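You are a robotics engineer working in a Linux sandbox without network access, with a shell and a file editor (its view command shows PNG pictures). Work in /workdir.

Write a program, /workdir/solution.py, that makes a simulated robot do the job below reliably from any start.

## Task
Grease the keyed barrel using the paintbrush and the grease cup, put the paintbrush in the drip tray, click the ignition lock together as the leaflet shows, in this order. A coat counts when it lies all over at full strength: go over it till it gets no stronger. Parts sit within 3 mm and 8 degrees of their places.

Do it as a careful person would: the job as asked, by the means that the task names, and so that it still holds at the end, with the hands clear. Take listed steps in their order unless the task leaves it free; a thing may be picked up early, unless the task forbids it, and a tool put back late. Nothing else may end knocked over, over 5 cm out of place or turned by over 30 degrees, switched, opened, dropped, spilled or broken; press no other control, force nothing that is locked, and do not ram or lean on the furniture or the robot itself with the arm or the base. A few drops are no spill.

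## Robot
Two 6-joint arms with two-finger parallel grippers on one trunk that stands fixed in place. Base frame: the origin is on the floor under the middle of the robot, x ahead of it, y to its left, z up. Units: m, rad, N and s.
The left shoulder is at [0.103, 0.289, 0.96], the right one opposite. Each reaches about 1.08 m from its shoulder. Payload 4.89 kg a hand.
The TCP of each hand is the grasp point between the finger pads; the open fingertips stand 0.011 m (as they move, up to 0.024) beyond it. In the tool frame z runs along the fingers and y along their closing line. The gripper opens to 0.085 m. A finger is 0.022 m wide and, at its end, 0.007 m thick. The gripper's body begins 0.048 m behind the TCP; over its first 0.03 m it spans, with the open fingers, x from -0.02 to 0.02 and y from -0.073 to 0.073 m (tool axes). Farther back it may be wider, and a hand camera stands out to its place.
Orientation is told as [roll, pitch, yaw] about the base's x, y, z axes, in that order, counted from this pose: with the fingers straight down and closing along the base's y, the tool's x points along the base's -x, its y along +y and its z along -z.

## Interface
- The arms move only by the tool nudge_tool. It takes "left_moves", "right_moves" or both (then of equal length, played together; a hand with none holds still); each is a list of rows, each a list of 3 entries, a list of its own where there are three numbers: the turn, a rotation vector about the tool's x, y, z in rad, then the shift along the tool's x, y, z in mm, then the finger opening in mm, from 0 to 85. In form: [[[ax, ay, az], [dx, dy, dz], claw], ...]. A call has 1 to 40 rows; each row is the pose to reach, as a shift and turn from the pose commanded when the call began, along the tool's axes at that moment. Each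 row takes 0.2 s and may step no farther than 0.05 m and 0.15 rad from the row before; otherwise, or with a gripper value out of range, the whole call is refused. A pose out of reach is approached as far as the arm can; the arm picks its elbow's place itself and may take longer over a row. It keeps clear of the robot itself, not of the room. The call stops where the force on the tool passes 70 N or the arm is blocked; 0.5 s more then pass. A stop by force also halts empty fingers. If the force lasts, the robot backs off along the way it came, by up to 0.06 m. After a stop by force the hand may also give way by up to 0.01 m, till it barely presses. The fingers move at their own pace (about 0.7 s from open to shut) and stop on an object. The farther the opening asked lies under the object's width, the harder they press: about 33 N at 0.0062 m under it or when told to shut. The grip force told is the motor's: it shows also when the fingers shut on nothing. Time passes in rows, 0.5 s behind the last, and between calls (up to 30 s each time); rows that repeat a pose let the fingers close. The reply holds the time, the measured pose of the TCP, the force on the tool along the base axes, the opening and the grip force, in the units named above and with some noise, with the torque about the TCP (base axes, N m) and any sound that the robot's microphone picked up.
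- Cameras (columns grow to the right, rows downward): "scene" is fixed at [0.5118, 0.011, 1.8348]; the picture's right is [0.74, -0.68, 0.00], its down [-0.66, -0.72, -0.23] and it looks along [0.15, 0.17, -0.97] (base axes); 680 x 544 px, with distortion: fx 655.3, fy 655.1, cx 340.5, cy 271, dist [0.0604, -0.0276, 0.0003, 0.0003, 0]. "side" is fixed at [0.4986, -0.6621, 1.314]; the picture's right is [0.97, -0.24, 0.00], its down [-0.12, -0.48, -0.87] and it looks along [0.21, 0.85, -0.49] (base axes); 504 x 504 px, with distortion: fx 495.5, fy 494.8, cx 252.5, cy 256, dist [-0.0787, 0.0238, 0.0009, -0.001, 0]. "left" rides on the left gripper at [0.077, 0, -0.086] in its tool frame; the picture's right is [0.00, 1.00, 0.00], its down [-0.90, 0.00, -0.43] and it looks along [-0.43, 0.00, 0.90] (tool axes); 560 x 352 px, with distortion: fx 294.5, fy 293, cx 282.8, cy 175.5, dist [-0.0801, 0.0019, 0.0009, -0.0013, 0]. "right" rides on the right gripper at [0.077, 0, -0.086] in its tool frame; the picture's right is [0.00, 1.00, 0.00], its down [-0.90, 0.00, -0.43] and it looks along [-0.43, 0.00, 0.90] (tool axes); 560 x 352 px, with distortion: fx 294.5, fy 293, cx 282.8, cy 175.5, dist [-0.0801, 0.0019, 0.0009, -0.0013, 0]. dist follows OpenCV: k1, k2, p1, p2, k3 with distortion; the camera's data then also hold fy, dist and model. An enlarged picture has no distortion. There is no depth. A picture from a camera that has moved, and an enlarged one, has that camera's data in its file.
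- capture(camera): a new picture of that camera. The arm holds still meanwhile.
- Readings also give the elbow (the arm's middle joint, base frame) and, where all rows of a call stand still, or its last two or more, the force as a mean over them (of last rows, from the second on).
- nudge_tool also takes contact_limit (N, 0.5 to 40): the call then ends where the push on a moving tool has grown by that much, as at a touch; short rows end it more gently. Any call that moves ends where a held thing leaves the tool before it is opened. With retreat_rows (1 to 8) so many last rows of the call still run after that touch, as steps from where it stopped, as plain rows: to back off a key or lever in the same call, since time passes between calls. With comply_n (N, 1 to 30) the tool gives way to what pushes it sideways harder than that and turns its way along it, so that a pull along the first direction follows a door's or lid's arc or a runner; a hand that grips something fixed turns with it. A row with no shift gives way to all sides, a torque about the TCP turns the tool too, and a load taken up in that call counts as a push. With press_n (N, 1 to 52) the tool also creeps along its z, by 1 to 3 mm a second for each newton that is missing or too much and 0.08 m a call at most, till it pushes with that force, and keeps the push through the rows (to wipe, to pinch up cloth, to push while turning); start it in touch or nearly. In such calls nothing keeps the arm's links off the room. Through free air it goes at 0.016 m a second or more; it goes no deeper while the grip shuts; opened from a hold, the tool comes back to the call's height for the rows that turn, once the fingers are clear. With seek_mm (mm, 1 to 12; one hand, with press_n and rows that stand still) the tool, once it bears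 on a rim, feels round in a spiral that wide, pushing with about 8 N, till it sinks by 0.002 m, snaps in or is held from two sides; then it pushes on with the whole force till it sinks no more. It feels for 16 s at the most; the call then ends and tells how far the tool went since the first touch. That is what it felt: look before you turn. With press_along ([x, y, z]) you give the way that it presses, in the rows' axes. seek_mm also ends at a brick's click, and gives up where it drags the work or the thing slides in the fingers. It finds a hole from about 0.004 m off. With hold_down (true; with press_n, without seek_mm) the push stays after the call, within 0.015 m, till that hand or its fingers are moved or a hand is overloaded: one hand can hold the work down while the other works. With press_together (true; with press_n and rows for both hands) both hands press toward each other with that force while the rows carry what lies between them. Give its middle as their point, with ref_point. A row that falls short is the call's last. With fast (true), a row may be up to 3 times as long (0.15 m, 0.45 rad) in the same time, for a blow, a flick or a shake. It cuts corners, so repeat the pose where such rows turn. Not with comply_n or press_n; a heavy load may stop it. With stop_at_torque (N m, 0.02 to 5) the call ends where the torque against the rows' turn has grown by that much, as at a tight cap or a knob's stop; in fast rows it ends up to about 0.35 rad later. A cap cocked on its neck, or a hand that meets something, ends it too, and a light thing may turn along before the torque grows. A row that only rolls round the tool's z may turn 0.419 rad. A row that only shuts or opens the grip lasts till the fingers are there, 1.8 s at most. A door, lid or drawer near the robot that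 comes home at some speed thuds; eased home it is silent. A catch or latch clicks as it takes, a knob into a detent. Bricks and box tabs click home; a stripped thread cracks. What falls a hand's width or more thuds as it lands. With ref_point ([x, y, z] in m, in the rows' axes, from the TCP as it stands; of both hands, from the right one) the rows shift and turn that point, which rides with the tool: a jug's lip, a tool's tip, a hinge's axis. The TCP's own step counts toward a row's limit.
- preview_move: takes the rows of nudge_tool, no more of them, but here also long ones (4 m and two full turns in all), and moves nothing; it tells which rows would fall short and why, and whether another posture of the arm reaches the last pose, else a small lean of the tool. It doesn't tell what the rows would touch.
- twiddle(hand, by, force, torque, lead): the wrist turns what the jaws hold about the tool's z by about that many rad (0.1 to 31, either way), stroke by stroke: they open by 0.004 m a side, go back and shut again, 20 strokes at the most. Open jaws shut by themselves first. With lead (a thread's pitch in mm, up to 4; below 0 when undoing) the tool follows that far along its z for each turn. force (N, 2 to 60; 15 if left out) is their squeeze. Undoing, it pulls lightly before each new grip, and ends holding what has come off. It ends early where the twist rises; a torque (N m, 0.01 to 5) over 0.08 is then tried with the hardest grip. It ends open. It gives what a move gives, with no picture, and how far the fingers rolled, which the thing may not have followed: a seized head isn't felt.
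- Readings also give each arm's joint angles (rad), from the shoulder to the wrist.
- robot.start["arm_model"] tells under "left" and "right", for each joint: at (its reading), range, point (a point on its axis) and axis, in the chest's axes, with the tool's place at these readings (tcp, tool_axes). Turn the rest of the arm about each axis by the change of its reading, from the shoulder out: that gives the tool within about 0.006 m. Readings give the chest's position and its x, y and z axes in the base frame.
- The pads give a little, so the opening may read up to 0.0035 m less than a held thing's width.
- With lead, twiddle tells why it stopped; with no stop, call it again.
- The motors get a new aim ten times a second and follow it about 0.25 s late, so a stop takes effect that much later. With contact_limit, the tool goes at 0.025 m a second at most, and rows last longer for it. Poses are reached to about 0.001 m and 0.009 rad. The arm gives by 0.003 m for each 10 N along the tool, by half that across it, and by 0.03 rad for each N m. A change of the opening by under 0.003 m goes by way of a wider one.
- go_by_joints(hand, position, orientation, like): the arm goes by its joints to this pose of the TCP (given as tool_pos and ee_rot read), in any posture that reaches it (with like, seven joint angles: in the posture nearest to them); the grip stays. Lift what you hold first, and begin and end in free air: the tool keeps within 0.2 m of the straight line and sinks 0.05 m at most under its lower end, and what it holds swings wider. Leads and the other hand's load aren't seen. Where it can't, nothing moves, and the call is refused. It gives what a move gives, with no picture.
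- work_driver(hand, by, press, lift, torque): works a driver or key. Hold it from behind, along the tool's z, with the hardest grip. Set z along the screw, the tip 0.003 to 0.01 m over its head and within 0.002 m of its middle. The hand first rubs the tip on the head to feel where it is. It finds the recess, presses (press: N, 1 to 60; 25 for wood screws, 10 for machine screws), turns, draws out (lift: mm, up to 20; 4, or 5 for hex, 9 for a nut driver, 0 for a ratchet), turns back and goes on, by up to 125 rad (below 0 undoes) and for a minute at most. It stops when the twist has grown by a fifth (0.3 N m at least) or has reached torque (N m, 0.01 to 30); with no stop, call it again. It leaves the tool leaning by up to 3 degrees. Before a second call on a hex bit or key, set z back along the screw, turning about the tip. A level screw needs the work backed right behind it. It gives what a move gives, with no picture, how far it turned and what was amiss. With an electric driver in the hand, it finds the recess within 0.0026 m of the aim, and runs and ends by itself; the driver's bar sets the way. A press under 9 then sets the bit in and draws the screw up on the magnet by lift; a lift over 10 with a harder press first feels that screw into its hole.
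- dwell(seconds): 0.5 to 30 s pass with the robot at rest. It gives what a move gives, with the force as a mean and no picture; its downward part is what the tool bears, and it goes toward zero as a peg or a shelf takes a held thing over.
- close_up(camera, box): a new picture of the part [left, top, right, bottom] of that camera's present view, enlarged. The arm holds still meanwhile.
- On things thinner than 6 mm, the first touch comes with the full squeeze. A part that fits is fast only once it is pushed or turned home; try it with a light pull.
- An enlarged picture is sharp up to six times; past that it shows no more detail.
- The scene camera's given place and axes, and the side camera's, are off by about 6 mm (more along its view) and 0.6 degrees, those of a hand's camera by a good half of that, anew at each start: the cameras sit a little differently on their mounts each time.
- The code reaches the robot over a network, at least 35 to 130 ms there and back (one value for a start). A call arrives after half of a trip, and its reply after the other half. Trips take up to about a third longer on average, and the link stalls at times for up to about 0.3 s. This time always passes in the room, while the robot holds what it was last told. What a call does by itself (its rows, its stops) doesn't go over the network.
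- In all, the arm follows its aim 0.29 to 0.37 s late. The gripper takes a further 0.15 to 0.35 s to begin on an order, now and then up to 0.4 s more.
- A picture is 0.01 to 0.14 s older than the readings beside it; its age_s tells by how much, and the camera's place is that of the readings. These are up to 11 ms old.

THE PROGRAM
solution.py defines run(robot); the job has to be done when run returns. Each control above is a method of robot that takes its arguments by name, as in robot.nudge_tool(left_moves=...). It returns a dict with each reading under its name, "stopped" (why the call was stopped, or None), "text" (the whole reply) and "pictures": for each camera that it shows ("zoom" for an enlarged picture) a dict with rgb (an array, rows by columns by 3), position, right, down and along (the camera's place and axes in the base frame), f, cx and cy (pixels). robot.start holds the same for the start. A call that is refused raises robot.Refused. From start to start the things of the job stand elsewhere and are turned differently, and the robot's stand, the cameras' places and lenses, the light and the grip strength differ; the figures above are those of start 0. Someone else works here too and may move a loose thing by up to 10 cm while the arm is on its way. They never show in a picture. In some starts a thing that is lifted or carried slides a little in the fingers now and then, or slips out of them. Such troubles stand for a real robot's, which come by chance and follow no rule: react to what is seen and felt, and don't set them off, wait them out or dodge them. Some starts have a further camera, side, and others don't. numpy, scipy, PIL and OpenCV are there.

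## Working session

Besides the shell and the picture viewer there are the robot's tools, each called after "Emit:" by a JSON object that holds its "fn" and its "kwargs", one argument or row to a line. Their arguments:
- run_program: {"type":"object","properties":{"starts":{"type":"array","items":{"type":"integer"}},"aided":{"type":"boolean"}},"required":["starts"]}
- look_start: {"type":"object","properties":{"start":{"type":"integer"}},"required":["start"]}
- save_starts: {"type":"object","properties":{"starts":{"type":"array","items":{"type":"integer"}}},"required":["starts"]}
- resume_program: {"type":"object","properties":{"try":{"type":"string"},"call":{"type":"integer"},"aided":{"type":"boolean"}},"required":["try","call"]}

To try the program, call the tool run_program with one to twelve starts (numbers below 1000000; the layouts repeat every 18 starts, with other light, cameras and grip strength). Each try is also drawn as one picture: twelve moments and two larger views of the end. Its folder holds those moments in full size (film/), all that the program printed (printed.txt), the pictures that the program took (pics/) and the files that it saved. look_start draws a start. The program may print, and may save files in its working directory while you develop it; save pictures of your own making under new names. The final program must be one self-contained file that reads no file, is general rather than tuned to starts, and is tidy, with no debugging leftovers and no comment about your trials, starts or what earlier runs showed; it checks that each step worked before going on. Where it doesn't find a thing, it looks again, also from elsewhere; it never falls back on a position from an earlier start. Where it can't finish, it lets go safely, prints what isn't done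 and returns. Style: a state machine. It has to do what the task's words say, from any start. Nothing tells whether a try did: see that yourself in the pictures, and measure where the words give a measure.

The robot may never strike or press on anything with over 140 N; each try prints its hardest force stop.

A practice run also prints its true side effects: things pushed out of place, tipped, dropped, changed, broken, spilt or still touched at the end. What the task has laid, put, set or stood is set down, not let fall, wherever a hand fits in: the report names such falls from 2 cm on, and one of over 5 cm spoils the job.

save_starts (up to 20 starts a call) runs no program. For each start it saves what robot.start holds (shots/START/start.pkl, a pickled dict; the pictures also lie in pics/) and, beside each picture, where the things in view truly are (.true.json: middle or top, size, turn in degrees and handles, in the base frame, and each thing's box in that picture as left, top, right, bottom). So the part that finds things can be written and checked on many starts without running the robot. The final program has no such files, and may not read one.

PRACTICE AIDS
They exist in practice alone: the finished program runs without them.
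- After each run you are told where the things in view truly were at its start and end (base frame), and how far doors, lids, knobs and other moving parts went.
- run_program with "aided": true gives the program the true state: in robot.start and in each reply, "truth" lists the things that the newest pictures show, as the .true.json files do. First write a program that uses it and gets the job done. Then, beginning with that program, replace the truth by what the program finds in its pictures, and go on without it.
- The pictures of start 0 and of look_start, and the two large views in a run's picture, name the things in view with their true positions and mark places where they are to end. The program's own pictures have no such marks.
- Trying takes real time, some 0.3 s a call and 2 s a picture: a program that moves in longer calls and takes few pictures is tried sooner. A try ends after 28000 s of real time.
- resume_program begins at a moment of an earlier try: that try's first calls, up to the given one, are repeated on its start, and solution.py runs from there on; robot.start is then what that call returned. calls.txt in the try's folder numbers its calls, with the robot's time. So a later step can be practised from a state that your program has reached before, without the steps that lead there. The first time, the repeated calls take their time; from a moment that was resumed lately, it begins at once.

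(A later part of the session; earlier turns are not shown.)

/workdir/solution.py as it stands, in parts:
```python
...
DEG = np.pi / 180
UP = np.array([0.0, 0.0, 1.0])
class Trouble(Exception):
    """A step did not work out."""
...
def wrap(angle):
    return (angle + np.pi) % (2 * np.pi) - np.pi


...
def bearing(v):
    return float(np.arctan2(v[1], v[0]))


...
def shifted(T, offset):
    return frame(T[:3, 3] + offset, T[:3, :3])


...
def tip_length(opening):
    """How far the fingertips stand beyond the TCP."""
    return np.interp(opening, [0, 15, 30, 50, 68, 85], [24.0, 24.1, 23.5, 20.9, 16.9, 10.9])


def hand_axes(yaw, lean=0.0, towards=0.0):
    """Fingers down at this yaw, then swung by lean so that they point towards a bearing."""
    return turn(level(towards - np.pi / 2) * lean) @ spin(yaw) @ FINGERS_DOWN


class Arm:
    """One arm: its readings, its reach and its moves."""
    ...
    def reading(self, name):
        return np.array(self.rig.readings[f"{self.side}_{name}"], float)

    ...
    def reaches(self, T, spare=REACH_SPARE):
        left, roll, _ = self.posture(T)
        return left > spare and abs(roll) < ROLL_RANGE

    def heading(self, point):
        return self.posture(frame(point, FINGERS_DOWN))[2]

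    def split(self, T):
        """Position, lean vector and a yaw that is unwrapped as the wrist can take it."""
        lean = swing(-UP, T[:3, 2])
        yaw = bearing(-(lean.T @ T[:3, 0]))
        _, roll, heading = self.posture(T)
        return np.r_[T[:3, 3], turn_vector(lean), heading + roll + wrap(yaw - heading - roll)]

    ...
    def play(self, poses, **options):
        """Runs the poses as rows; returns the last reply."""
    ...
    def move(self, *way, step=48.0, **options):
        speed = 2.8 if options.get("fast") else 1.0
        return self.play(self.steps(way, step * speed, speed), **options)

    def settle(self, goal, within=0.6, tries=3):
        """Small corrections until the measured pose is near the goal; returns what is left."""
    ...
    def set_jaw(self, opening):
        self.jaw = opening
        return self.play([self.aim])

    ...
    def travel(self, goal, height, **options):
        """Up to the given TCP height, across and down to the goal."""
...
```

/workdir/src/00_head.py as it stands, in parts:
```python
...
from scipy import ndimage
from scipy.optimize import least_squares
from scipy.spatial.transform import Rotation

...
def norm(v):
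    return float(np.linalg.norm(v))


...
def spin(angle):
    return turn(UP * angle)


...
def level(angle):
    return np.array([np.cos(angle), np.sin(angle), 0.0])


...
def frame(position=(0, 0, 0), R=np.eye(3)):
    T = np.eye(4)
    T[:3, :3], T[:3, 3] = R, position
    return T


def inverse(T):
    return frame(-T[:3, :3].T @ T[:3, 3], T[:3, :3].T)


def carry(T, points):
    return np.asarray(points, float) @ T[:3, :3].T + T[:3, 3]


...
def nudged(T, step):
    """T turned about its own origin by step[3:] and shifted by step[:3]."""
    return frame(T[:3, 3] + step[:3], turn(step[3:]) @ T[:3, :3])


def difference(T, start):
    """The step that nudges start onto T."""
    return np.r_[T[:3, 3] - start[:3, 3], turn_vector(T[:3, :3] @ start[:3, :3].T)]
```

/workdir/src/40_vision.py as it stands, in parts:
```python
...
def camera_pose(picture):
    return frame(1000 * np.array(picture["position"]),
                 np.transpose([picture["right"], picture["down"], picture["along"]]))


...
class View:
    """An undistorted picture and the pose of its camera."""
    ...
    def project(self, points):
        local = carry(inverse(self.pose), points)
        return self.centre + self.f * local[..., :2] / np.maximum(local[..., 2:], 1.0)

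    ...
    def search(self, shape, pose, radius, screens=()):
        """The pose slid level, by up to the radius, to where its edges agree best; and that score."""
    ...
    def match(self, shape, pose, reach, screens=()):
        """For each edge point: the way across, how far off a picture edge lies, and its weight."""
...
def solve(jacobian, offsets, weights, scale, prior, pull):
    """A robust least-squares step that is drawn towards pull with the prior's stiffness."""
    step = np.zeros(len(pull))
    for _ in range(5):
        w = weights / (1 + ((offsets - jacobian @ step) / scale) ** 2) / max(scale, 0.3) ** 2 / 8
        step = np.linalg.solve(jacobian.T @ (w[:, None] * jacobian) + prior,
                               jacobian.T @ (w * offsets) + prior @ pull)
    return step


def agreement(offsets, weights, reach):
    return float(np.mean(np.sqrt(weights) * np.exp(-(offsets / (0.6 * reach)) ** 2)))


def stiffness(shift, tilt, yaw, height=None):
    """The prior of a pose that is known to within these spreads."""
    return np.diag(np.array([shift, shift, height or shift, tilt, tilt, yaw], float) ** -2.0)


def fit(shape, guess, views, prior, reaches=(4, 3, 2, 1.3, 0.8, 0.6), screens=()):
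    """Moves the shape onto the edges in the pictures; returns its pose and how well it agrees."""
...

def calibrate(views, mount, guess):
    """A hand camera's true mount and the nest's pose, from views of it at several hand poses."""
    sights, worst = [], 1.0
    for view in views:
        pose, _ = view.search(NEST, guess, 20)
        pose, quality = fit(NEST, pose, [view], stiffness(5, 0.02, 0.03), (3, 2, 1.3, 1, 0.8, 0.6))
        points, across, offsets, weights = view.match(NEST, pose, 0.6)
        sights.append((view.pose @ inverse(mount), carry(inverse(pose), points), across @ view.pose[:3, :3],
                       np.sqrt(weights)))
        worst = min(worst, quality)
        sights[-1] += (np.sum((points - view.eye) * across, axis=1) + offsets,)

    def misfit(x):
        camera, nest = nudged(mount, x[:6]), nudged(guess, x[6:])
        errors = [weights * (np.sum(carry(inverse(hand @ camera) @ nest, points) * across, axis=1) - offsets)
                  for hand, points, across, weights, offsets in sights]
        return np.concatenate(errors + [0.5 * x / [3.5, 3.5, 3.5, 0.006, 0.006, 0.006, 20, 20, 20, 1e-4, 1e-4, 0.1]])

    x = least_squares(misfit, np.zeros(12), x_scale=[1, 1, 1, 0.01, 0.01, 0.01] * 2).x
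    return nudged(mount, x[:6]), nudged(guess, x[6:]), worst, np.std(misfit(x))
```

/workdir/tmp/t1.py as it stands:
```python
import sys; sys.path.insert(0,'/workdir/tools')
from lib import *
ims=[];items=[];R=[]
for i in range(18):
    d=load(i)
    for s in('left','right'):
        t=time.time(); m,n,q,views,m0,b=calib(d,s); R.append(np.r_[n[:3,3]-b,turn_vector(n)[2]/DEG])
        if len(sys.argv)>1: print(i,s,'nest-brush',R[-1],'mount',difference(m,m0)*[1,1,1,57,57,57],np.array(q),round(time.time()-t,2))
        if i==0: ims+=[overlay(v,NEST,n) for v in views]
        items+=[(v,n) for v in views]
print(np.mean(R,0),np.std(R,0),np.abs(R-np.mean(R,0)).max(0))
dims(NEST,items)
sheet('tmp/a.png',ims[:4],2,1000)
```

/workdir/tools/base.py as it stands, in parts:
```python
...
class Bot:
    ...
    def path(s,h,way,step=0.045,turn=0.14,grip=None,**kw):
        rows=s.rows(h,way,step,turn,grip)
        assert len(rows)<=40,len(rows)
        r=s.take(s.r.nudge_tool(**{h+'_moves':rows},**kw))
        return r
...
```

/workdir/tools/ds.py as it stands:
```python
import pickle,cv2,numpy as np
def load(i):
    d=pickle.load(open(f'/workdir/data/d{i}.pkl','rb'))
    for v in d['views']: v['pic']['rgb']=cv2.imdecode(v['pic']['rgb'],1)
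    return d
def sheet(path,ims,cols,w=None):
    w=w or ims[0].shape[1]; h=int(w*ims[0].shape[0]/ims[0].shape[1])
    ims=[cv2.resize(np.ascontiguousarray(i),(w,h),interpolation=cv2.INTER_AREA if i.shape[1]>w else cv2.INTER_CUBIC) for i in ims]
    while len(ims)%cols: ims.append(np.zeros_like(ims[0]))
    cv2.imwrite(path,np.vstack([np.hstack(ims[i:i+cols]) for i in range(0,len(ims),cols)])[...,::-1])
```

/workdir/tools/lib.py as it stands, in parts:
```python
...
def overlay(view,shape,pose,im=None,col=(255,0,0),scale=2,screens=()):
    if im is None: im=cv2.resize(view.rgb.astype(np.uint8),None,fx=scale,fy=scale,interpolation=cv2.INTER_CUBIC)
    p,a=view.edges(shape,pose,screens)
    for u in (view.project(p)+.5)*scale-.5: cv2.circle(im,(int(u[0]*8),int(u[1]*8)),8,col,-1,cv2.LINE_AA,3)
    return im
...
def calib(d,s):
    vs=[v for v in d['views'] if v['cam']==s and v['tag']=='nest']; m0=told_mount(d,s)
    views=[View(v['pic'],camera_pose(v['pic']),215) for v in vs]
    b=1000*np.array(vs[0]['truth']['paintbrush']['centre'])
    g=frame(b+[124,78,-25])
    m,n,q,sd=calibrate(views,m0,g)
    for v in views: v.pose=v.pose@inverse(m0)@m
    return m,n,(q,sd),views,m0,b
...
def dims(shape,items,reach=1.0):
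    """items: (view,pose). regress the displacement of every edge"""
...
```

```bash
cd /workdir; python - <<'E'
s=open('src/40_vision.py').read()
s=s[:s.index("def calibrate")]+'''def calibrate(views, told, guess):
    """A hand camera's true mount and the nest's pose, from views of it at several hand poses."""
    hands = [view.pose @ inverse(told) for view in views]
    seen = [fit(NEST, view.search(NEST, guess, 20)[0], [view], stiffness(5, 0.005, 0.03))[0] for view in views]
    prior = np.diag(np.r_[np.diag(stiffness(3.5, 0.006, 0.006)), np.diag(stiffness(20, 0.0003, 0.1))])
    mount, nest = told, guess
    for reach in (2.0, 2.0, 1.3, 1.0, 0.8, 0.6, 0.6):
        found = []
        for view, hand, pose in zip(views, hands, seen):
            points, across, offsets, weights = view.match(NEST, pose, reach)
            expected = carry(view.pose @ inverse(hand @ mount) @ nest @ inverse(pose), points)
            of_mount = np.hstack([across @ hand[:3, :3], np.cross(points - view.eye, across) @ hand[:3, :3]])
            of_nest = np.hstack([across, np.cross(points - pose[:3, 3], across)])
            offsets = offsets + np.sum((points - expected) * across, axis=1)
            found.append((np.hstack([-of_mount, of_nest]), offsets, weights))
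        jacobian, offsets, weights = (np.concatenate(column) for column in zip(*found))
        step = solve(jacobian, offsets, weights, 0.35 * reach, prior,
                     np.r_[difference(told, mount), difference(guess, nest)])
        mount, nest = nudged(mount, step[:6]), nudged(nest, step[6:])
        if reach < 2:
            seen = [view.pose @ inverse(hand @ mount) @ nest for view, hand in zip(views, hands)]
    return mount, nest, agreement(offsets - jacobian @ step, weights, reach)


'''
s=s.replace('''    step = np.zeros(len(pull))
    for _ in range(5):
        w = weights / (1 + ((offsets - jacobian @ step) / scale) ** 2) / max(scale, 0.3) ** 2 / 8
''','''    errors = np.zeros(len(offsets))
    for _ in range(5):
        w = weights / (1 + (errors / scale) ** 2) / max(scale, 0.3) ** 2 / 8
''').replace('''                               jacobian.T @ (w * offsets) + prior @ pull)
''','''                               jacobian.T @ (w * offsets) + prior @ pull)
        errors = offsets - jacobian @ step
''')
open('src/40_vision.py','w').write(s)
s=open('src/00_head.py').read().replace("from scipy.optimize import least_squares\n","")
open('src/00_head.py','w').write(s)
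s=open('tools/lib.py').read().replace("m,n,q,sd=cal","m,n,q=cal").replace("(q,sd)","q")
open('tools/lib.py','w').write(s)
E
python tmp/t1.py v | head -37
```

```text
0 left nest-brush [125.25  76.31 -25.47   0.26] mount [-1.83 -3.52  2.12  0.11 -0.23  0.03] 0.597147891435804 0.64
0 right nest-brush [124.83  76.98 -26.12   0.41] mount [ 2.31  1.71 -3.78 -0.   -0.01  0.02] 0.5608722436047274 0.63
1 left nest-brush [124.39  77.16 -24.79   0.24] mount [ 2.84  0.41 -0.64 -0.31 -0.13  0.13] 0.5868462012221175 0.76
1 right nest-brush [125.07  77.14 -25.84  -0.1 ] mount [-2.35 -1.03  2.52 -0.35 -0.01  0.13] 0.6021013764733084 0.66
2 left nest-brush [125.43  76.5  -25.5    0.12] mount [ 1.42  0.76 -1.24 -0.12 -0.15  0.01] 0.5812821610130645 0.71
2 right nest-brush [124.75  76.46 -25.93   0.18] mount [-0.08  3.19 -2.11 -0.34  0.08  0.1 ] 0.5937596072390491 0.65
3 left nest-brush [124.8   77.11 -24.9    0.2 ] mount [ 1.15 -1.18 -3.79 -0.29  0.04  0.06] 0.5127372292294766 0.56
3 right nest-brush [125.33  76.83 -26.01  -0.04] mount [-4.5  -4.85  3.29  0.13  0.09  0.12] 0.5607680918307156 0.58
4 left nest-brush [124.48  77.11 -26.19  -0.55] mount [-0.55  0.09 -0.09 -0.16 -0.35  0.07] 0.5681568759978971 0.53
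4 right nest-brush [125.07  77.2  -25.32   0.07] mount [ 2.43 -2.02 -1.12  0.07 -0.01  0.09] 0.5810168049123715 0.59
5 left nest-brush [124.54  76.86 -24.81   0.13] mount [ 3.52 -0.3  -5.88  0.09  0.29  0.  ] 0.5662341499483029 0.55
5 right nest-brush [125.29  76.88 -26.25   0.21] mount [-1.43  0.22  1.05  0.1  -0.16  0.01] 0.5419297433481648 0.59
6 left nest-brush [124.87  77.51 -25.8    0.51] mount [ 6.09  1.05 -4.78  0.26 -0.22 -0.21] 0.5728235275492756 0.57
6 right nest-brush [124.77  76.98 -24.99   0.04] mount [ 0.01 -4.46 -1.93  0.21 -0.44  0.03] 0.6211337411164416 0.55
7 left nest-brush [124.93  76.51 -25.56   0.19] mount [ 1.59  1.65  3.36  0.17  0.23 -0.18] 0.5910163668634757 0.54
7 right nest-brush [124.71  76.9  -26.8    0.17] mount [ 1.48  2.14  4.4   0.1  -0.3  -0.02] 0.568029020462219 0.61
8 left nest-brush [125.13  76.47 -24.49  -0.12] mount [-0.89  0.06  0.19 -0.01  0.15  0.03] 0.5490753301987741 0.64
8 right nest-brush [124.64  76.89 -25.88  -0.06] mount [ 0.01 -2.11 -6.62  0.07  0.17  0.02] 0.5346575456889006 0.79
9 left nest-brush [125.81  77.49 -24.36   0.  ] mount [-2.99  1.71 -0.22 -0.19  0.02  0.2 ] 0.5534848234772107 0.77
9 right nest-brush [124.94  76.97 -25.92  -0.02] mount [ 3.18 -3.57 -3.66  0.1   0.08  0.16] 0.5744919873198427 0.75
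10 left nest-brush [124.45  76.39 -25.37   0.34] mount [ 3.09  0.46 -5.89  0.15  0.02 -0.02] 0.6339129903065722 0.62
10 right nest-brush [125.17  76.98 -26.85   0.27] mount [ 1.66 -1.58  1.41 -0.03  0.09  0.15] 0.5523253389541247 0.59
11 left nest-brush [124.86  76.54 -24.71   0.35] mount [ 1.95  0.36 -0.6   0.07 -0.02  0.  ] 0.6175379032010883 0.57
11 right nest-brush [124.67  77.   -25.73   0.04] mount [ 1.09 -2.25  1.58  0.08 -0.1   0.13] 0.5174164722478393 0.6
12 left nest-brush [125.04  77.03 -25.34  -0.05] mount [ 7.3  -2.24 -6.44 -0.1  -0.29  0.1 ] 0.5891164122358203 0.62
12 right nest-brush [124.72  76.17 -27.31   0.04] mount [ 3.46  1.94 -0.08  0.14 -0.05 -0.  ] 0.5764702351776503 0.76
13 left nest-brush [124.92  77.28 -25.87   0.29] mount [-2.14  3.63  8.46 -0.04 -0.16  0.02] 0.5953016740110577 0.63
13 right nest-brush [125.22  77.02 -25.93   0.04] mount [ 0.28  1.46  1.72 -0.23 -0.01  0.1 ] 0.559510259581908 0.73
14 left nest-brush [125.39  77.13 -24.42   0.05] mount [ 1.6   1.15  0.35  0.13  0.02 -0.07] 0.557157337807323 0.66
14 right nest-brush [125.02  76.83 -26.14  -0.59] mount [-1.55  2.92  2.56 -0.18 -0.09 -0.05] 0.5908064047190521 0.66
15 left nest-brush [124.27  77.28 -25.5   -0.12] mount [-0.3   2.4  -2.7  -0.03 -0.28 -0.08] 0.5539714512795952 0.6
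15 right nest-brush [124.84  76.84 -26.31  -0.1 ] mount [ 3.48  1.67 -7.63 -0.2  -0.22  0.04] 0.6231588875155698 0.65
16 left nest-brush [125.23  76.57 -24.87   0.22] mount [-3.16  4.25  1.02 -0.08  0.07 -0.13] 0.607054339356041 0.74
16 right nest-brush [124.75  76.8  -25.89  -0.  ] mount [-0.32 -0.82 -1.37  0.03  0.1  -0.03] 0.6050546318371974 0.69
17 left nest-brush [125.29  76.93 -25.52  -0.01] mount [-0.71  2.83 -1.92 -0.45 -0.04 -0.04] 0.6164563056349905 0.54
17 right nest-brush [124.81  76.47 -26.42  -0.17] mount [ 7.99 -0.94 -8.42 -0.22  0.12  0.17] 0.6145591273039024 0.56
[124.94  76.88 -25.64   0.07] [0.32 0.32 0.69 0.22] [0.87 0.7  1.67 0.66]
```

```bash
cd /workdir; cat >> tools/lib.py <<'E'
import os
SH={'switch base':'BASE','contact rotor':'ROTOR','detent ring':'RING','ignition housing':'HOUSING','face cap':'CAP','keyed barrel':'BARREL'}
def mounts(i,d):
    f=f'/workdir/data/cal{i}.pkl'
    if not os.path.exists(f):
        out={}
        for s in('left','right'):
            m,n,q,views,m0,b=calib(d,s); out[s]=(m,n,m0)
        pickle.dump(out,open(f,'wb'))
    return pickle.load(open(f,'rb'))
def hand_views(i,d,tag,dist=210):
    c=mounts(i,d)
    return [View(v['pic'],camera_pose(v['pic'])@inverse(c[v['cam']][2])@c[v['cam']][0],dist) for v in d['views'] if v['tag']==tag and v['cam']!='scene']
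def final_truth(d): return d['views'][-1]['truth']
def true_pose(t):
    n=t['name']; c=1000*np.array(t['centre']); y=t['yaw']*DEG; h=1000*t['size'][2]
    y+={'switch base':np.pi/2,'ignition housing':np.pi/2,'keyed barrel':np.pi/2}.get(n,0)
    if n=='switch base': c=c+level(y)*7.4
    return frame(c-UP*h/2,spin(y))
def crop(im,view,pt,half,scale=2):
    u=(view.project(pt)*scale).astype(int); h=int(half*scale*view.f/norm(pt-view.eye))
    return cv2.resize(cv2.getRectSubPix(im,(2*h,2*h),(float(u[0]),float(u[1]))),(440,440),interpolation=cv2.INTER_AREA)
E
cat > tmp/t3.py <<'E'
import sys; sys.path.insert(0,'/workdir/tools')
from lib import *
D=[load(i) for i in range(18)]
ims=[]
for name,sh in SH.items():
    if len(sys.argv)>1 and sh not in sys.argv[1:]: continue
    shape=globals()[sh]; items=[]; E=[]
    for i,d in enumerate(D):
        t=final_truth(d)[name]
        if t['tilt']>1: continue
        vs=hand_views(i,d,name); g=true_pose(t)
        p,q=fit(shape,g,vs,stiffness(3,.003,.1),(2,1.5,1,.8,.6,.6)); items+=[(v,p) for v in vs]
        E.append(np.r_[difference(p,g)*[1,1,1,57,57,57],q])
        if len(E)<=2: ims+=[crop(overlay(v,shape,p),v,carry(p,(shape.low+shape.high)/2),norm(shape.high-shape.low)*.45) for v in vs]
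    print(name,len(E),'mean',np.mean(E,0),'sd',np.std(E,0)); dims(shape,items,1.2)
sheet('tmp/a.png',ims,4 if len(ims)<13 else 6,440 if len(ims)<13 else 330)
E
python tmp/t3.py
```

```text
switch base 17 mean [ 0.18  0.16 -0.68  0.01 -0.01  0.01  0.55] sd [0.51 0.46 0.64 0.01 0.01 0.47 0.03]
S0 r16.2 z0 at(0.0, 0.0)             n=  1174 w=0.52 dr dz=[-0.11  1.28] inl=0.74
S0 r16.2 z24 at(0.0, 0.0)            n=  2652 w=0.60 dr dz=[-0.02  0.33] inl=0.92
S0 flank r16.2                       n=  1127 w=0.60 dr=[-0.05] inl=0.85
S1 x=-27.5 y=-6.8                    n=   109 w=0.62 dx dy=[ 0.26 -0.03] inl=0.82
S1 x=-27.5 z=2.0                     n=    73 w=0.48 dx dz=[0.12 0.02] inl=0.79
S1 y=-6.8 z=2.0                      n=    97 w=0.54 dy dz=[ 0.07 -0.31] inl=0.83
S1 x=-27.5 z=12.0                    n=   272 w=0.67 dx dz=[ 0.17 -0.37] inl=0.85
S1 y=-6.8 z=12.0                     n=   223 w=0.63 dy dz=[-0.1  -0.04] inl=0.83
S1 x=-27.5 y=6.8                     n=   123 w=0.65 dx dy=[0.33 0.  ] inl=0.69
S1 y=6.8 z=2.0                       n=   108 w=0.63 dy dz=[-0.05 -0.51] inl=0.95
S1 y=6.8 z=12.0                      n=   223 w=0.64 dy dz=[0.03 0.14] inl=0.88
H0 r11.5 z8 at(0.0, 0.0)             n=   819 w=0.26 dr dz=[ 0.23 -0.56] inl=0.40
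H0 r11.5 z24 at(0.0, 0.0)            n=  1836 w=0.65 dr dz=[ 0.01 -0.49] inl=0.91
contact rotor 14 mean [ 0.08  0.05 -0.53  0.    0.    0.    0.62] sd [0.56 0.55 0.8  0.   0.   0.   0.03]
S0 r11.0 z0 at(0.0, 0.0)             n=   762 w=0.48 dr dz=[-0.22  0.38] inl=0.60
S0 r11.0 z18 at(0.0, 0.0)            n=  1456 w=0.68 dr dz=[-0.05  0.24] inl=0.93
S0 flank r11                         n=  1546 w=0.67 dr=[-0.03] inl=0.83
H0 r6.5 z12 at(0.0, 0.0)             n=   399 w=0.32 dr dz=[0.03 0.46] inl=0.51
H0 r6.5 z18 at(0.0, 0.0)             n=   840 w=0.63 dr dz=[-0.04 -0.37] inl=0.96
M0 r11.0 z3 at(0.0, 0.0)             n=   762 w=0.62 dr dz=[-0.08 -0.56] inl=0.82
detent ring 14 mean [ 0.03  0.17 -0.46 -0.   -0.01  0.    0.63] sd [0.54 0.39 0.73 0.   0.   0.   0.03]
S0 r14.0 z0 at(0.0, 0.0)             n=   934 w=0.55 dr dz=[0.02 0.26] inl=0.93
S0 r14.0 z8 at(0.0, 0.0)             n=  1848 w=0.57 dr dz=[0.04 0.06] inl=0.93
S0 flank r14                         n=   336 w=0.63 dr=[0.] inl=0.88
H0 r11.5 z0 at(0.0, 0.0)             n=   784 w=0.54 dr dz=[-0.    0.75] inl=0.88
H0 r11.5 z8 at(0.0, 0.0)             n=  1512 w=0.61 dr dz=[-0.06 -0.38] inl=0.97
ignition housing 17 mean [ 0.22  0.09 -0.98  0.    0.02 -0.12  0.45] sd [0.62 0.45 0.63 0.01 0.01 0.56 0.03]
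S0 r19.5 z0 at(0.0, 0.0)             n=  1258 w=0.47 dr dz=[ 0.04 -0.17] inl=0.69
S0 r19.5 z18 at(0.0, 0.0)            n=  2401 w=0.55 dr dz=[ 0.15 -0.41] inl=0.83
S0 flank r19.5                       n=   796 w=0.59 dr=[0.1] inl=0.84
S1 r12.5 z18 at(0.0, 0.0)            n=  1052 w=0.57 dr dz=[-0.1   0.29] inl=0.77
S1 r12.5 z42 at(0.0, 0.0)            n=  2040 w=0.48 dr dz=[-0.32  0.41] inl=0.70
S1 flank r12.5                       n=  1224 w=0.42 dr=[-0.11] inl=0.63
S2 x=-6.5 z=10.0                     n=   228 w=0.58 dx dz=[-0.34  1.57] inl=0.40
S2 y=-32.0 z=10.0                    n=    90 w=0.67 dy dz=[-0.19  0.98] inl=0.62
S2 x=-6.5 z=14.0                     n=   461 w=0.58 dx dz=[-0.39 -0.16] inl=0.65
S2 y=-32.0 z=14.0                    n=   165 w=0.53 dy dz=[-0.26 -0.2 ] inl=0.68
S2 y=32.0 z=10.0                     n=    65 w=0.65 dy dz=[0.05 1.02] inl=0.49
S2 y=32.0 z=14.0                     n=   170 w=0.52 dy dz=[ 0.22 -0.09] inl=0.84
S2 x=6.5 z=10.0                      n=   289 w=0.55 dx dz=[0.2  1.43] inl=0.51
S2 x=6.5 z=14.0                      n=   474 w=0.54 dx dz=[ 0.47 -0.28] inl=0.56
H0 r7.2 z42 at(0.0, 0.0)             n=  1156 w=0.63 dr dz=[ 0.17 -0.  ] inl=0.50
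H1 r3.2 z10 at(0, 26)                n=   216 w=0.56 dr dz=[-0.02 -0.56] inl=0.51
H1 r3.2 z14 at(0, 26)                n=   431 w=0.71 dr dz=[ 0.01 -0.16] inl=0.59
H2 r3.2 z10 at(0, -26)               n=   215 w=0.59 dr dz=[-0.   -0.39] inl=0.44
H2 r3.2 z14 at(0, -26)               n=   400 w=0.72 dr dz=[ 0.02 -0.35] inl=0.71
face cap 12 mean [-0.12  0.27 -0.15 -0.   -0.01  0.    0.56] sd [0.45 0.42 0.72 0.   0.   0.   0.03]
S0 r15.0 z0 at(0.0, 0.0)             n=   865 w=0.46 dr dz=[0.05 0.41] inl=0.87
S0 r15.0 z11 at(0.0, 0.0)            n=  1728 w=0.59 dr dz=[0.12 0.15] inl=0.95
S0 flank r15                         n=   384 w=0.63 dr=[0.1] inl=0.90
H0 r8.0 z0 at(0.0, 0.0)              n=   406 w=0.20 dr dz=[ 0.35 -0.53] inl=0.37
H0 r8.0 z11 at(0.0, 0.0)             n=   912 w=0.73 dr dz=[ 0.12 -0.71] inl=0.87
keyed barrel 16 mean [ 0.03 -0.05 -0.19 -0.   -0.01 -1.03  0.45] sd [0.56 0.52 0.83 0.01 0.01 2.56 0.04]
S0 r6.5 z2.3 at(0.0, 0.0)            n=   534 w=0.40 dr dz=[-0.2   0.39] inl=0.47
S0 flank r6.5                        n=   987 w=0.44 dr=[-0.04] inl=0.78
S1 r7.6 z29.2 at(0.0, 0.0)           n=   493 w=0.59 dr dz=[-0.1   0.17] inl=0.61
S1 r7.6 z33.6 at(0.0, 0.0)           n=   567 w=0.59 dr dz=[-0.22 -0.61] inl=0.62
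S1 flank r7.6                        n=   632 w=0.58 dr=[-0.04] inl=0.66
S2 x=-12.0 y=-3.2                    n=   275 w=0.58 dx dy=[0.54 0.14] inl=0.67
S2 y=-3.2 z=37.0                     n=   168 w=0.61 dy dz=[0.2  0.14] inl=0.59
S2 y=-3.2 z=59.0                     n=   384 w=0.70 dy dz=[ 0.12 -0.67] inl=0.56
S2 x=-12.0 y=3.2                     n=   290 w=0.53 dx dy=[ 0.51 -0.21] inl=0.52
S2 y=3.2 z=37.0                      n=   216 w=0.61 dy dz=[0.01 0.17] inl=0.72
S2 y=3.2 z=59.0                      n=   384 w=0.67 dy dz=[-0.06 -0.31] inl=0.59
S2 x=12.0 y=-3.2                     n=   220 w=0.48 dx dy=[-0.84  0.23] inl=0.68
S2 x=12.0 y=3.2                      n=   253 w=0.61 dx dy=[-0.41 -0.11] inl=0.57
M0 r7.6 z32.1 at(0.0, 0.0)           n=   501 w=0.60 dr dz=[-0.09 -0.23] inl=0.64
```

View /workdir/tmp/a.png

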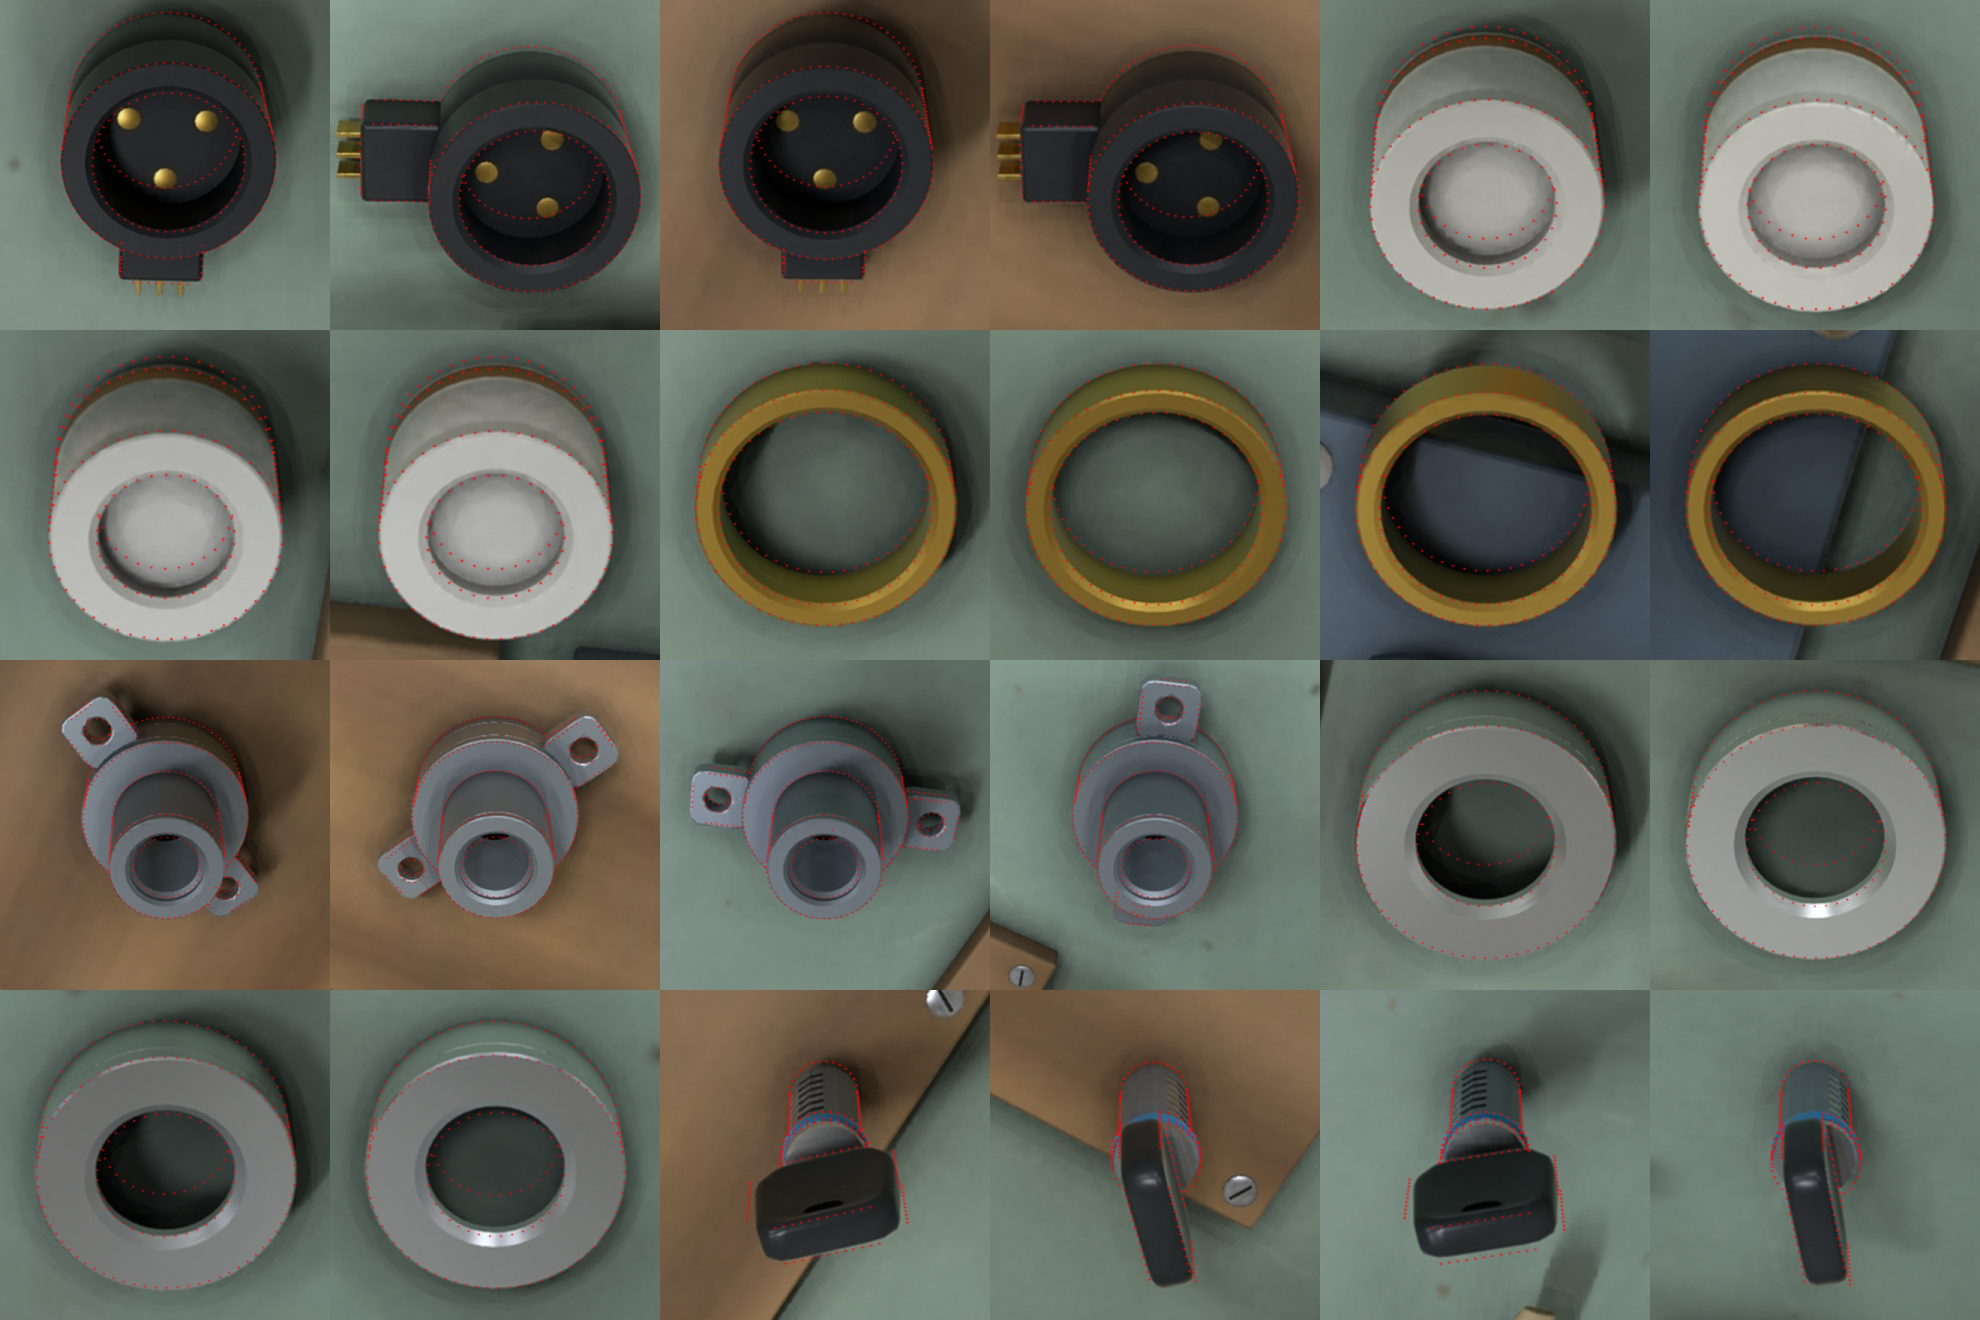

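```bash
cd /workdir; cat > src/45_rig.py <<'E'
class Camera:
    """A fixed camera or a hand's camera, used through enlarged pictures."""

    def __init__(self, rig, name, arm=None):
        self.rig, self.name, self.arm = rig, name, arm
        self.lens = rig.robot.start["pictures"][name]
        self.told = self.mount = inverse(self.carrier) @ camera_pose(self.lens)

    @property
    def carrier(self):
        return self.arm.pose if self.arm else np.eye(4)

    def hand_pose(self, point, distance, axes):
        """The hand pose with these axes that has the point straight ahead of the camera."""
        return frame(point - axes @ carry(self.mount, [0, 0, distance]), axes)

    def look(self, point, half):
        """A view of what lies within half of the point."""
        local = carry(inverse(self.carrier @ self.mount), point)
        flat = local[:2] / max(local[2], 1.0)
        k1, k2 = self.lens.get("dist", (0, 0))[:2]
        r2 = min(flat @ flat, 1.2)
        middle = [self.lens["cx"], self.lens["cy"]] + self.lens["f"] * flat * (1 + k1 * r2 + k2 * r2 ** 2)
        size = np.array(self.lens["rgb"].shape[1::-1])
        extent = np.clip(half * self.lens["f"] / max(local[2], 1.0) / size[1], 1 / 12, 1 / 2) * size
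        middle = np.clip(middle, extent, size - extent)
        box = [int(round(v)) for v in np.r_[middle - extent, middle + extent]]
        picture = self.rig.call("close_up", camera=self.name, box=box)["pictures"]["zoom"]
        return View(picture, camera_pose(picture) @ inverse(self.told) @ self.mount, norm(local))


class Rig:
    """The robot with its newest readings, its arms and its cameras."""

    def __init__(self, robot):
        self.robot, self.readings = robot, dict(robot.start)
        self.left, self.right = Arm(self, "left"), Arm(self, "right")
        for arm in (self.left, self.right):
            arm.camera = Camera(self, arm.side, arm)
        self.scene = Camera(self, "scene")

    def call(self, name, **arguments):
        try:
            reply = getattr(self.robot, name)(**arguments)
        except self.robot.Refused as refusal:
            raise Trouble(f"{name} was refused: {refusal}") from refusal
        self.readings.update(reply)
        return reply


E
cat > tools/dev.py <<'E'
import pickle,re
np.set_printoptions(precision=2,suppress=True,linewidth=170)
class DevRig(Rig):
    def __init__(s,robot):
        s.truth={t['name']:t for t in robot.start.get('truth') or []}
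        if 'scene' not in (robot.start.get('pictures') or {}):
            P={}
            for c in('left','right','scene'):
                r=robot.capture(camera=c); P.update(r['pictures']); s.truth.update({t['name']:t for t in r.get('truth') or []})
            r=robot.dwell(seconds=.5); st=dict(robot.start); st.update(r); st['pictures']=P
            if 'arm_model' not in st: print('no arm model')
            robot.start=st
        s.loud=False; Rig.__init__(s,robot)
    def call(s,name,**kw):
        r=Rig.call(s,name,**kw)
        for t in r.get('truth') or []: s.truth[t['name']]=t
        extra=[l for l in r['text'].split('\n') if l and not re.match(r'(left_|right_|chest|time|truth|picture)',l)]
        if name!='close_up' and (r['stopped'] or len(extra)>1 or s.loud): print('   ',name,r['stopped'],extra)
        return r
    def say(s,tag,a=None):
        a=a or s.left
        print(f"{tag:14s} t={s.readings['time']:.1f} p={a.pose[:3,3]} F={a.force} M={a.reading('torque')} w={a.opening:.1f} g={float(a.reading('gripper_force')):.0f}")
def true_pose(t):
    n=t['name']; c=1000*np.array(t['centre']); y=t['yaw']*DEG; h=1000*t['size'][2]
    y+={'switch base':np.pi/2,'ignition housing':np.pi/2,'keyed barrel':np.pi/2}.get(n,0)
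    if n=='switch base': c=c+level(y)*7.4
    return frame(c-UP*h/2,spin(y))
SH={'switch base':BASE,'contact rotor':ROTOR,'detent ring':RING,'ignition housing':HOUSING,'face cap':CAP,'keyed barrel':BARREL}
def view_from(a,pt,dist,yaw,lean,half):
    hd=a.heading(pt)
    for l in np.arange(lean,70,4):
        T=a.camera.hand_pose(pt,dist,hand_axes(hd+yaw*DEG,l*DEG,bearing(pt-a.shoulder)))
        T=shifted(T,UP*max(0,870-T[2,3]))
        if a.reaches(T): break
    a.travel(T,870); a.play([a.aim]); return a.camera.look(pt,half)
def cal(rig,a,nest):
    vs=[view_from(a,nest+UP*10,215,y,l,62) for y,l in((-65,0),(0,28),(65,0))]
    m,n,q=calibrate(vs,a.camera.mount,frame(nest)); a.camera.mount=m
    print('cal',a.side,n[:3,3],q,'MOUNT',np.round(difference(m,a.camera.told),5).tolist()); return n
E
cat > tools/e6.py <<'E'
def run(robot):
    rig=DevRig(robot); L,R=rig.left,rig.right; out=[]
    N=1000*np.array(rig.truth['paintbrush']['centre'])+[124.95,76.9,-25]
    cal(rig,R,N)
    show=np.array([560,100,950.])
    R.travel(R.camera.hand_pose(show,190,hand_axes(60*DEG,64.5*DEG,60*DEG)),950)
    for k in range(3):
        rig.call('dwell',seconds=.5); rig.say('rest',R)
    n=cal(rig,L,N)
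    print('true nest',N)
    top=10
    for name,tipz,w,seat in(('switch base',13,32.4,10),('contact rotor',12,22,22),('detent ring',2,28,34),('ignition housing',28,25,26),('face cap',2.5,30,58),('keyed barrel',40,6.4,24)):
        sh=SH[name]
        for again in range(3):
            g=true_pose(rig.truth[name]); c=carry(g,(sh.low+sh.high)/2)
            vs=[view_from(L,c,200,y,0,norm(sh.high-sh.low)*.6) for y in(-50,30)]
            g=true_pose(rig.truth[name]); p,q=fit(sh,g,vs,stiffness(3,.003,.1,1),(2,1.5,1,.8,.6,.6)); print(name,'fit',difference(p,g),q)
            yaw=bearing(p[:3,0])
            if name in('contact rotor','detent ring','face cap'): p=frame(p[:3,3]); yaw=0
            gy=yaw if abs(wrap(yaw))<np.pi/2+.3 or name=='switch base' else yaw+np.pi
            if name!='switch base': p=frame(p[:3,3],spin(gy))
            G=frame(p[:3,3]+UP*(tipz+tip_length(w)),hand_axes(gy)); L.jaw=w+14
            L.travel(shifted(G,UP*40),870); L.play([L.aim])
            L.camera.look(c,60)
            if norm(true_pose(rig.truth[name])[:3,3]-g[:3,3])<1: break
            print('moved')
        L.move(G,step=10); L.settle(G); L.set_jaw(0); rig.say('gripped'); H=inverse(L.pose)@p
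        L.travel(frame(show+UP*(H[2,3]-sh.high[2]/2),hand_axes(-30*DEG)),900); L.play([L.aim])
        h=norm(sh.high-sh.low)*.55
        out.append((name,R.camera.look(show,h),L.pose@H))
        out.append((name,L.camera.look(carry(L.pose@H,[0,0,sh.high[2]/2]),h*1.2),L.pose@H))
        ax=hand_axes(-30*DEG,55*DEG,240*DEG); L.move(frame(show-ax[:,2]*(H[2,3]-sh.high[2]/2),ax)); L.play([L.aim])
        out.append((name,R.camera.look(show,h),L.pose@H))
        goal=frame(np.r_[n[:2,3],N[2]+seat])@inverse(H)
        above=shifted(goal,UP*{'keyed barrel':50}.get(name,24))
        L.travel(above,900); L.settle(above); rig.say('above'); L.camera.look(N+UP*(seat+15),45)
        print('CALLS',name,'bottom z',(L.pose@H)[:3,3]-N)
        rig.loud=True
        L.move(shifted(L.aim,-UP*(above[2,3]-goal[2,3]+10)),step=2,contact_limit=4); rig.say('touch'); print('  bottom',(L.pose@H)[:3,3]-N)
        for f in(8,20):
            L.play([L.aim]*5,press_n=f); rig.say(f'press{f}'); print('  bottom',(L.pose@H)[:3,3]-N)
        L.set_jaw(w+10); rig.loud=False
        L.move(shifted(L.aim,UP*60),step=15); L.camera.look(N+UP*30,45); print('  truth',rig.truth[name])
    pickle.dump([(nm,dict(rgb=v.rgb.astype(np.uint8),f=v.f,cx=v.centre[0],cy=v.centre[1]),v.pose,p) for nm,v,p in out],open('out.pkl','wb'))
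E
cat src/*.py tools/dev.py tools/e6.py > solution.py
```

```text
(no output)
```

Emit:
{"fn": "run_program", "kwargs": {
  "starts": [16],
  "aided": true
}}

```text
start 16: the program crashed; ended at 132 s after 97 calls; force stops 0; side effects: none; picture: runs/019_start16/film.png
truly, at the start (base frame, m): paintbrush middle [0.641, -0.094, 0.765], turned 90.0 degrees; keyed barrel middle [0.586, -0.191, 0.77], turned 143.0 degrees; grease cup middle [0.762, -0.186, 0.766], turned -69.0 degrees; drip tray top [0.882, -0.112, 0.744], turned -90.0 degrees; switch base middle [0.896, 0.167, 0.752], turned 8.0 degrees; contact rotor middle [0.637, 0.118, 0.749], turned -79.0 degrees; detent ring middle [0.581, 0.008, 0.744], turned -166.0 degrees; ignition housing middle [0.834, 0.09, 0.769], turned 37.0 degrees; face cap middle [0.587, 0.106, 0.745], turned 5.0 degrees
truly, at the end (base frame, m): paintbrush middle [0.641, -0.094, 0.765], turned 90.0 degrees; keyed barrel middle [0.586, -0.191, 0.77], turned 143.0 degrees; grease cup middle [0.762, -0.186, 0.766], turned -69.0 degrees; drip tray top [0.882, -0.112, 0.744], turned -90.0 degrees; switch base middle [0.759, -0.017, 0.762], turned -90.0 degrees; contact rotor middle [0.766, -0.017, 0.773], turned -79.0 degrees; detent ring middle [0.581, 0.008, 0.744], turned -166.0 degrees; ignition housing middle [0.834, 0.09, 0.769], turned 37.0 degrees; face cap middle [0.587, 0.106, 0.745], turned 5.0 degrees; drip tray middle [0.882, -0.112, 0.747], turned -90.0 degrees; black lever middle [0.866, 0.301, 0.759], turned -90.0 degrees
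     t=115.0 p=[765.7 -16.2 799.5] F=[-1.3 -0.7  6.9] M=[ 0.04  0.06 -0.02] w=21.4 g=35
  bottom [-0.01  1.24 22.95]
    nudge_tool None ["left joints allow a turn about the tool's z of: [3.316, -2.618]"]
press20        t=116.7 p=[766.  -16.8 799. ] F=[-0.8  1.6 20.5] M=[0.1  0.05 0.01] w=21.4 g=35
  bottom [ 0.47  0.64 22.45]
    nudge_tool None ["left joints allow a turn about the tool's z of: [3.316, -2.618]"]
  truth {'name': 'contact rotor', 'centre': [0.766, -0.017, 0.773], 'size': [0.022, 0.022, 0.018], 'yaw': -79.0, 'tilt': 0, 'foot_top_z': [0.764, 0.782]}
detent ring fit [ 0.19  0.08 -0.34  0.   -0.    0.  ] 0.5966537460979756
    nudge_tool None ['left hand out of reach, approached as far as the arm can: row 2 (row 2: the arm would meet the other arm; short by 0.015 m and 0.0 rad)', "left joints allow a turn about the tool's z of: [3.491, -2.443]"]
    nudge_tool None ['left hand out of reach, approached as far as the arm can: row 1 (row 1: the arm would meet the other arm; short by 0.01 m and 0.0 rad)', "left joints allow a turn about the tool's z of: [3.491, -2.443]"]
Traceback (most recent call last):
  File "solution.py", line 569, in call
    reply = getattr(self.robot, name)(**arguments)
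Refused: row 1 steps farther than a row can; nothing moved

The above exception was the direct cause of the following exception:

Traceback (most recent call last):
  File "solution.py", line 641, in run
    L.move(G,step=10); L.settle(G); L.set_jaw(0); rig.say('gripped'); H=inverse(L.pose)@p
                       ~~~~~~~~^^^
  File "solution.py", line 214, in settle
    self.play([nudged(self.aim, 0.8 * error)])
    ~~~~~~~~~^^^^^^^^^^^^^^^^^^^^^^^^^^^^^^^^^
  File "solution.py", line 193, in play
    reply = self.rig.call("nudge_tool", **{self.side + "_moves": self.rows(batch)}, **options)
  File "solution.py", line 590, in call
    r=Rig.call(s,name,**kw)
  File "solution.py", line 571, in call
    raise Trouble(f"{name} was refused: {refusal}") from refusal
<run_path>.Trouble: nudge_tool was refused: row 1 steps farther than a row can; nothing moved
```

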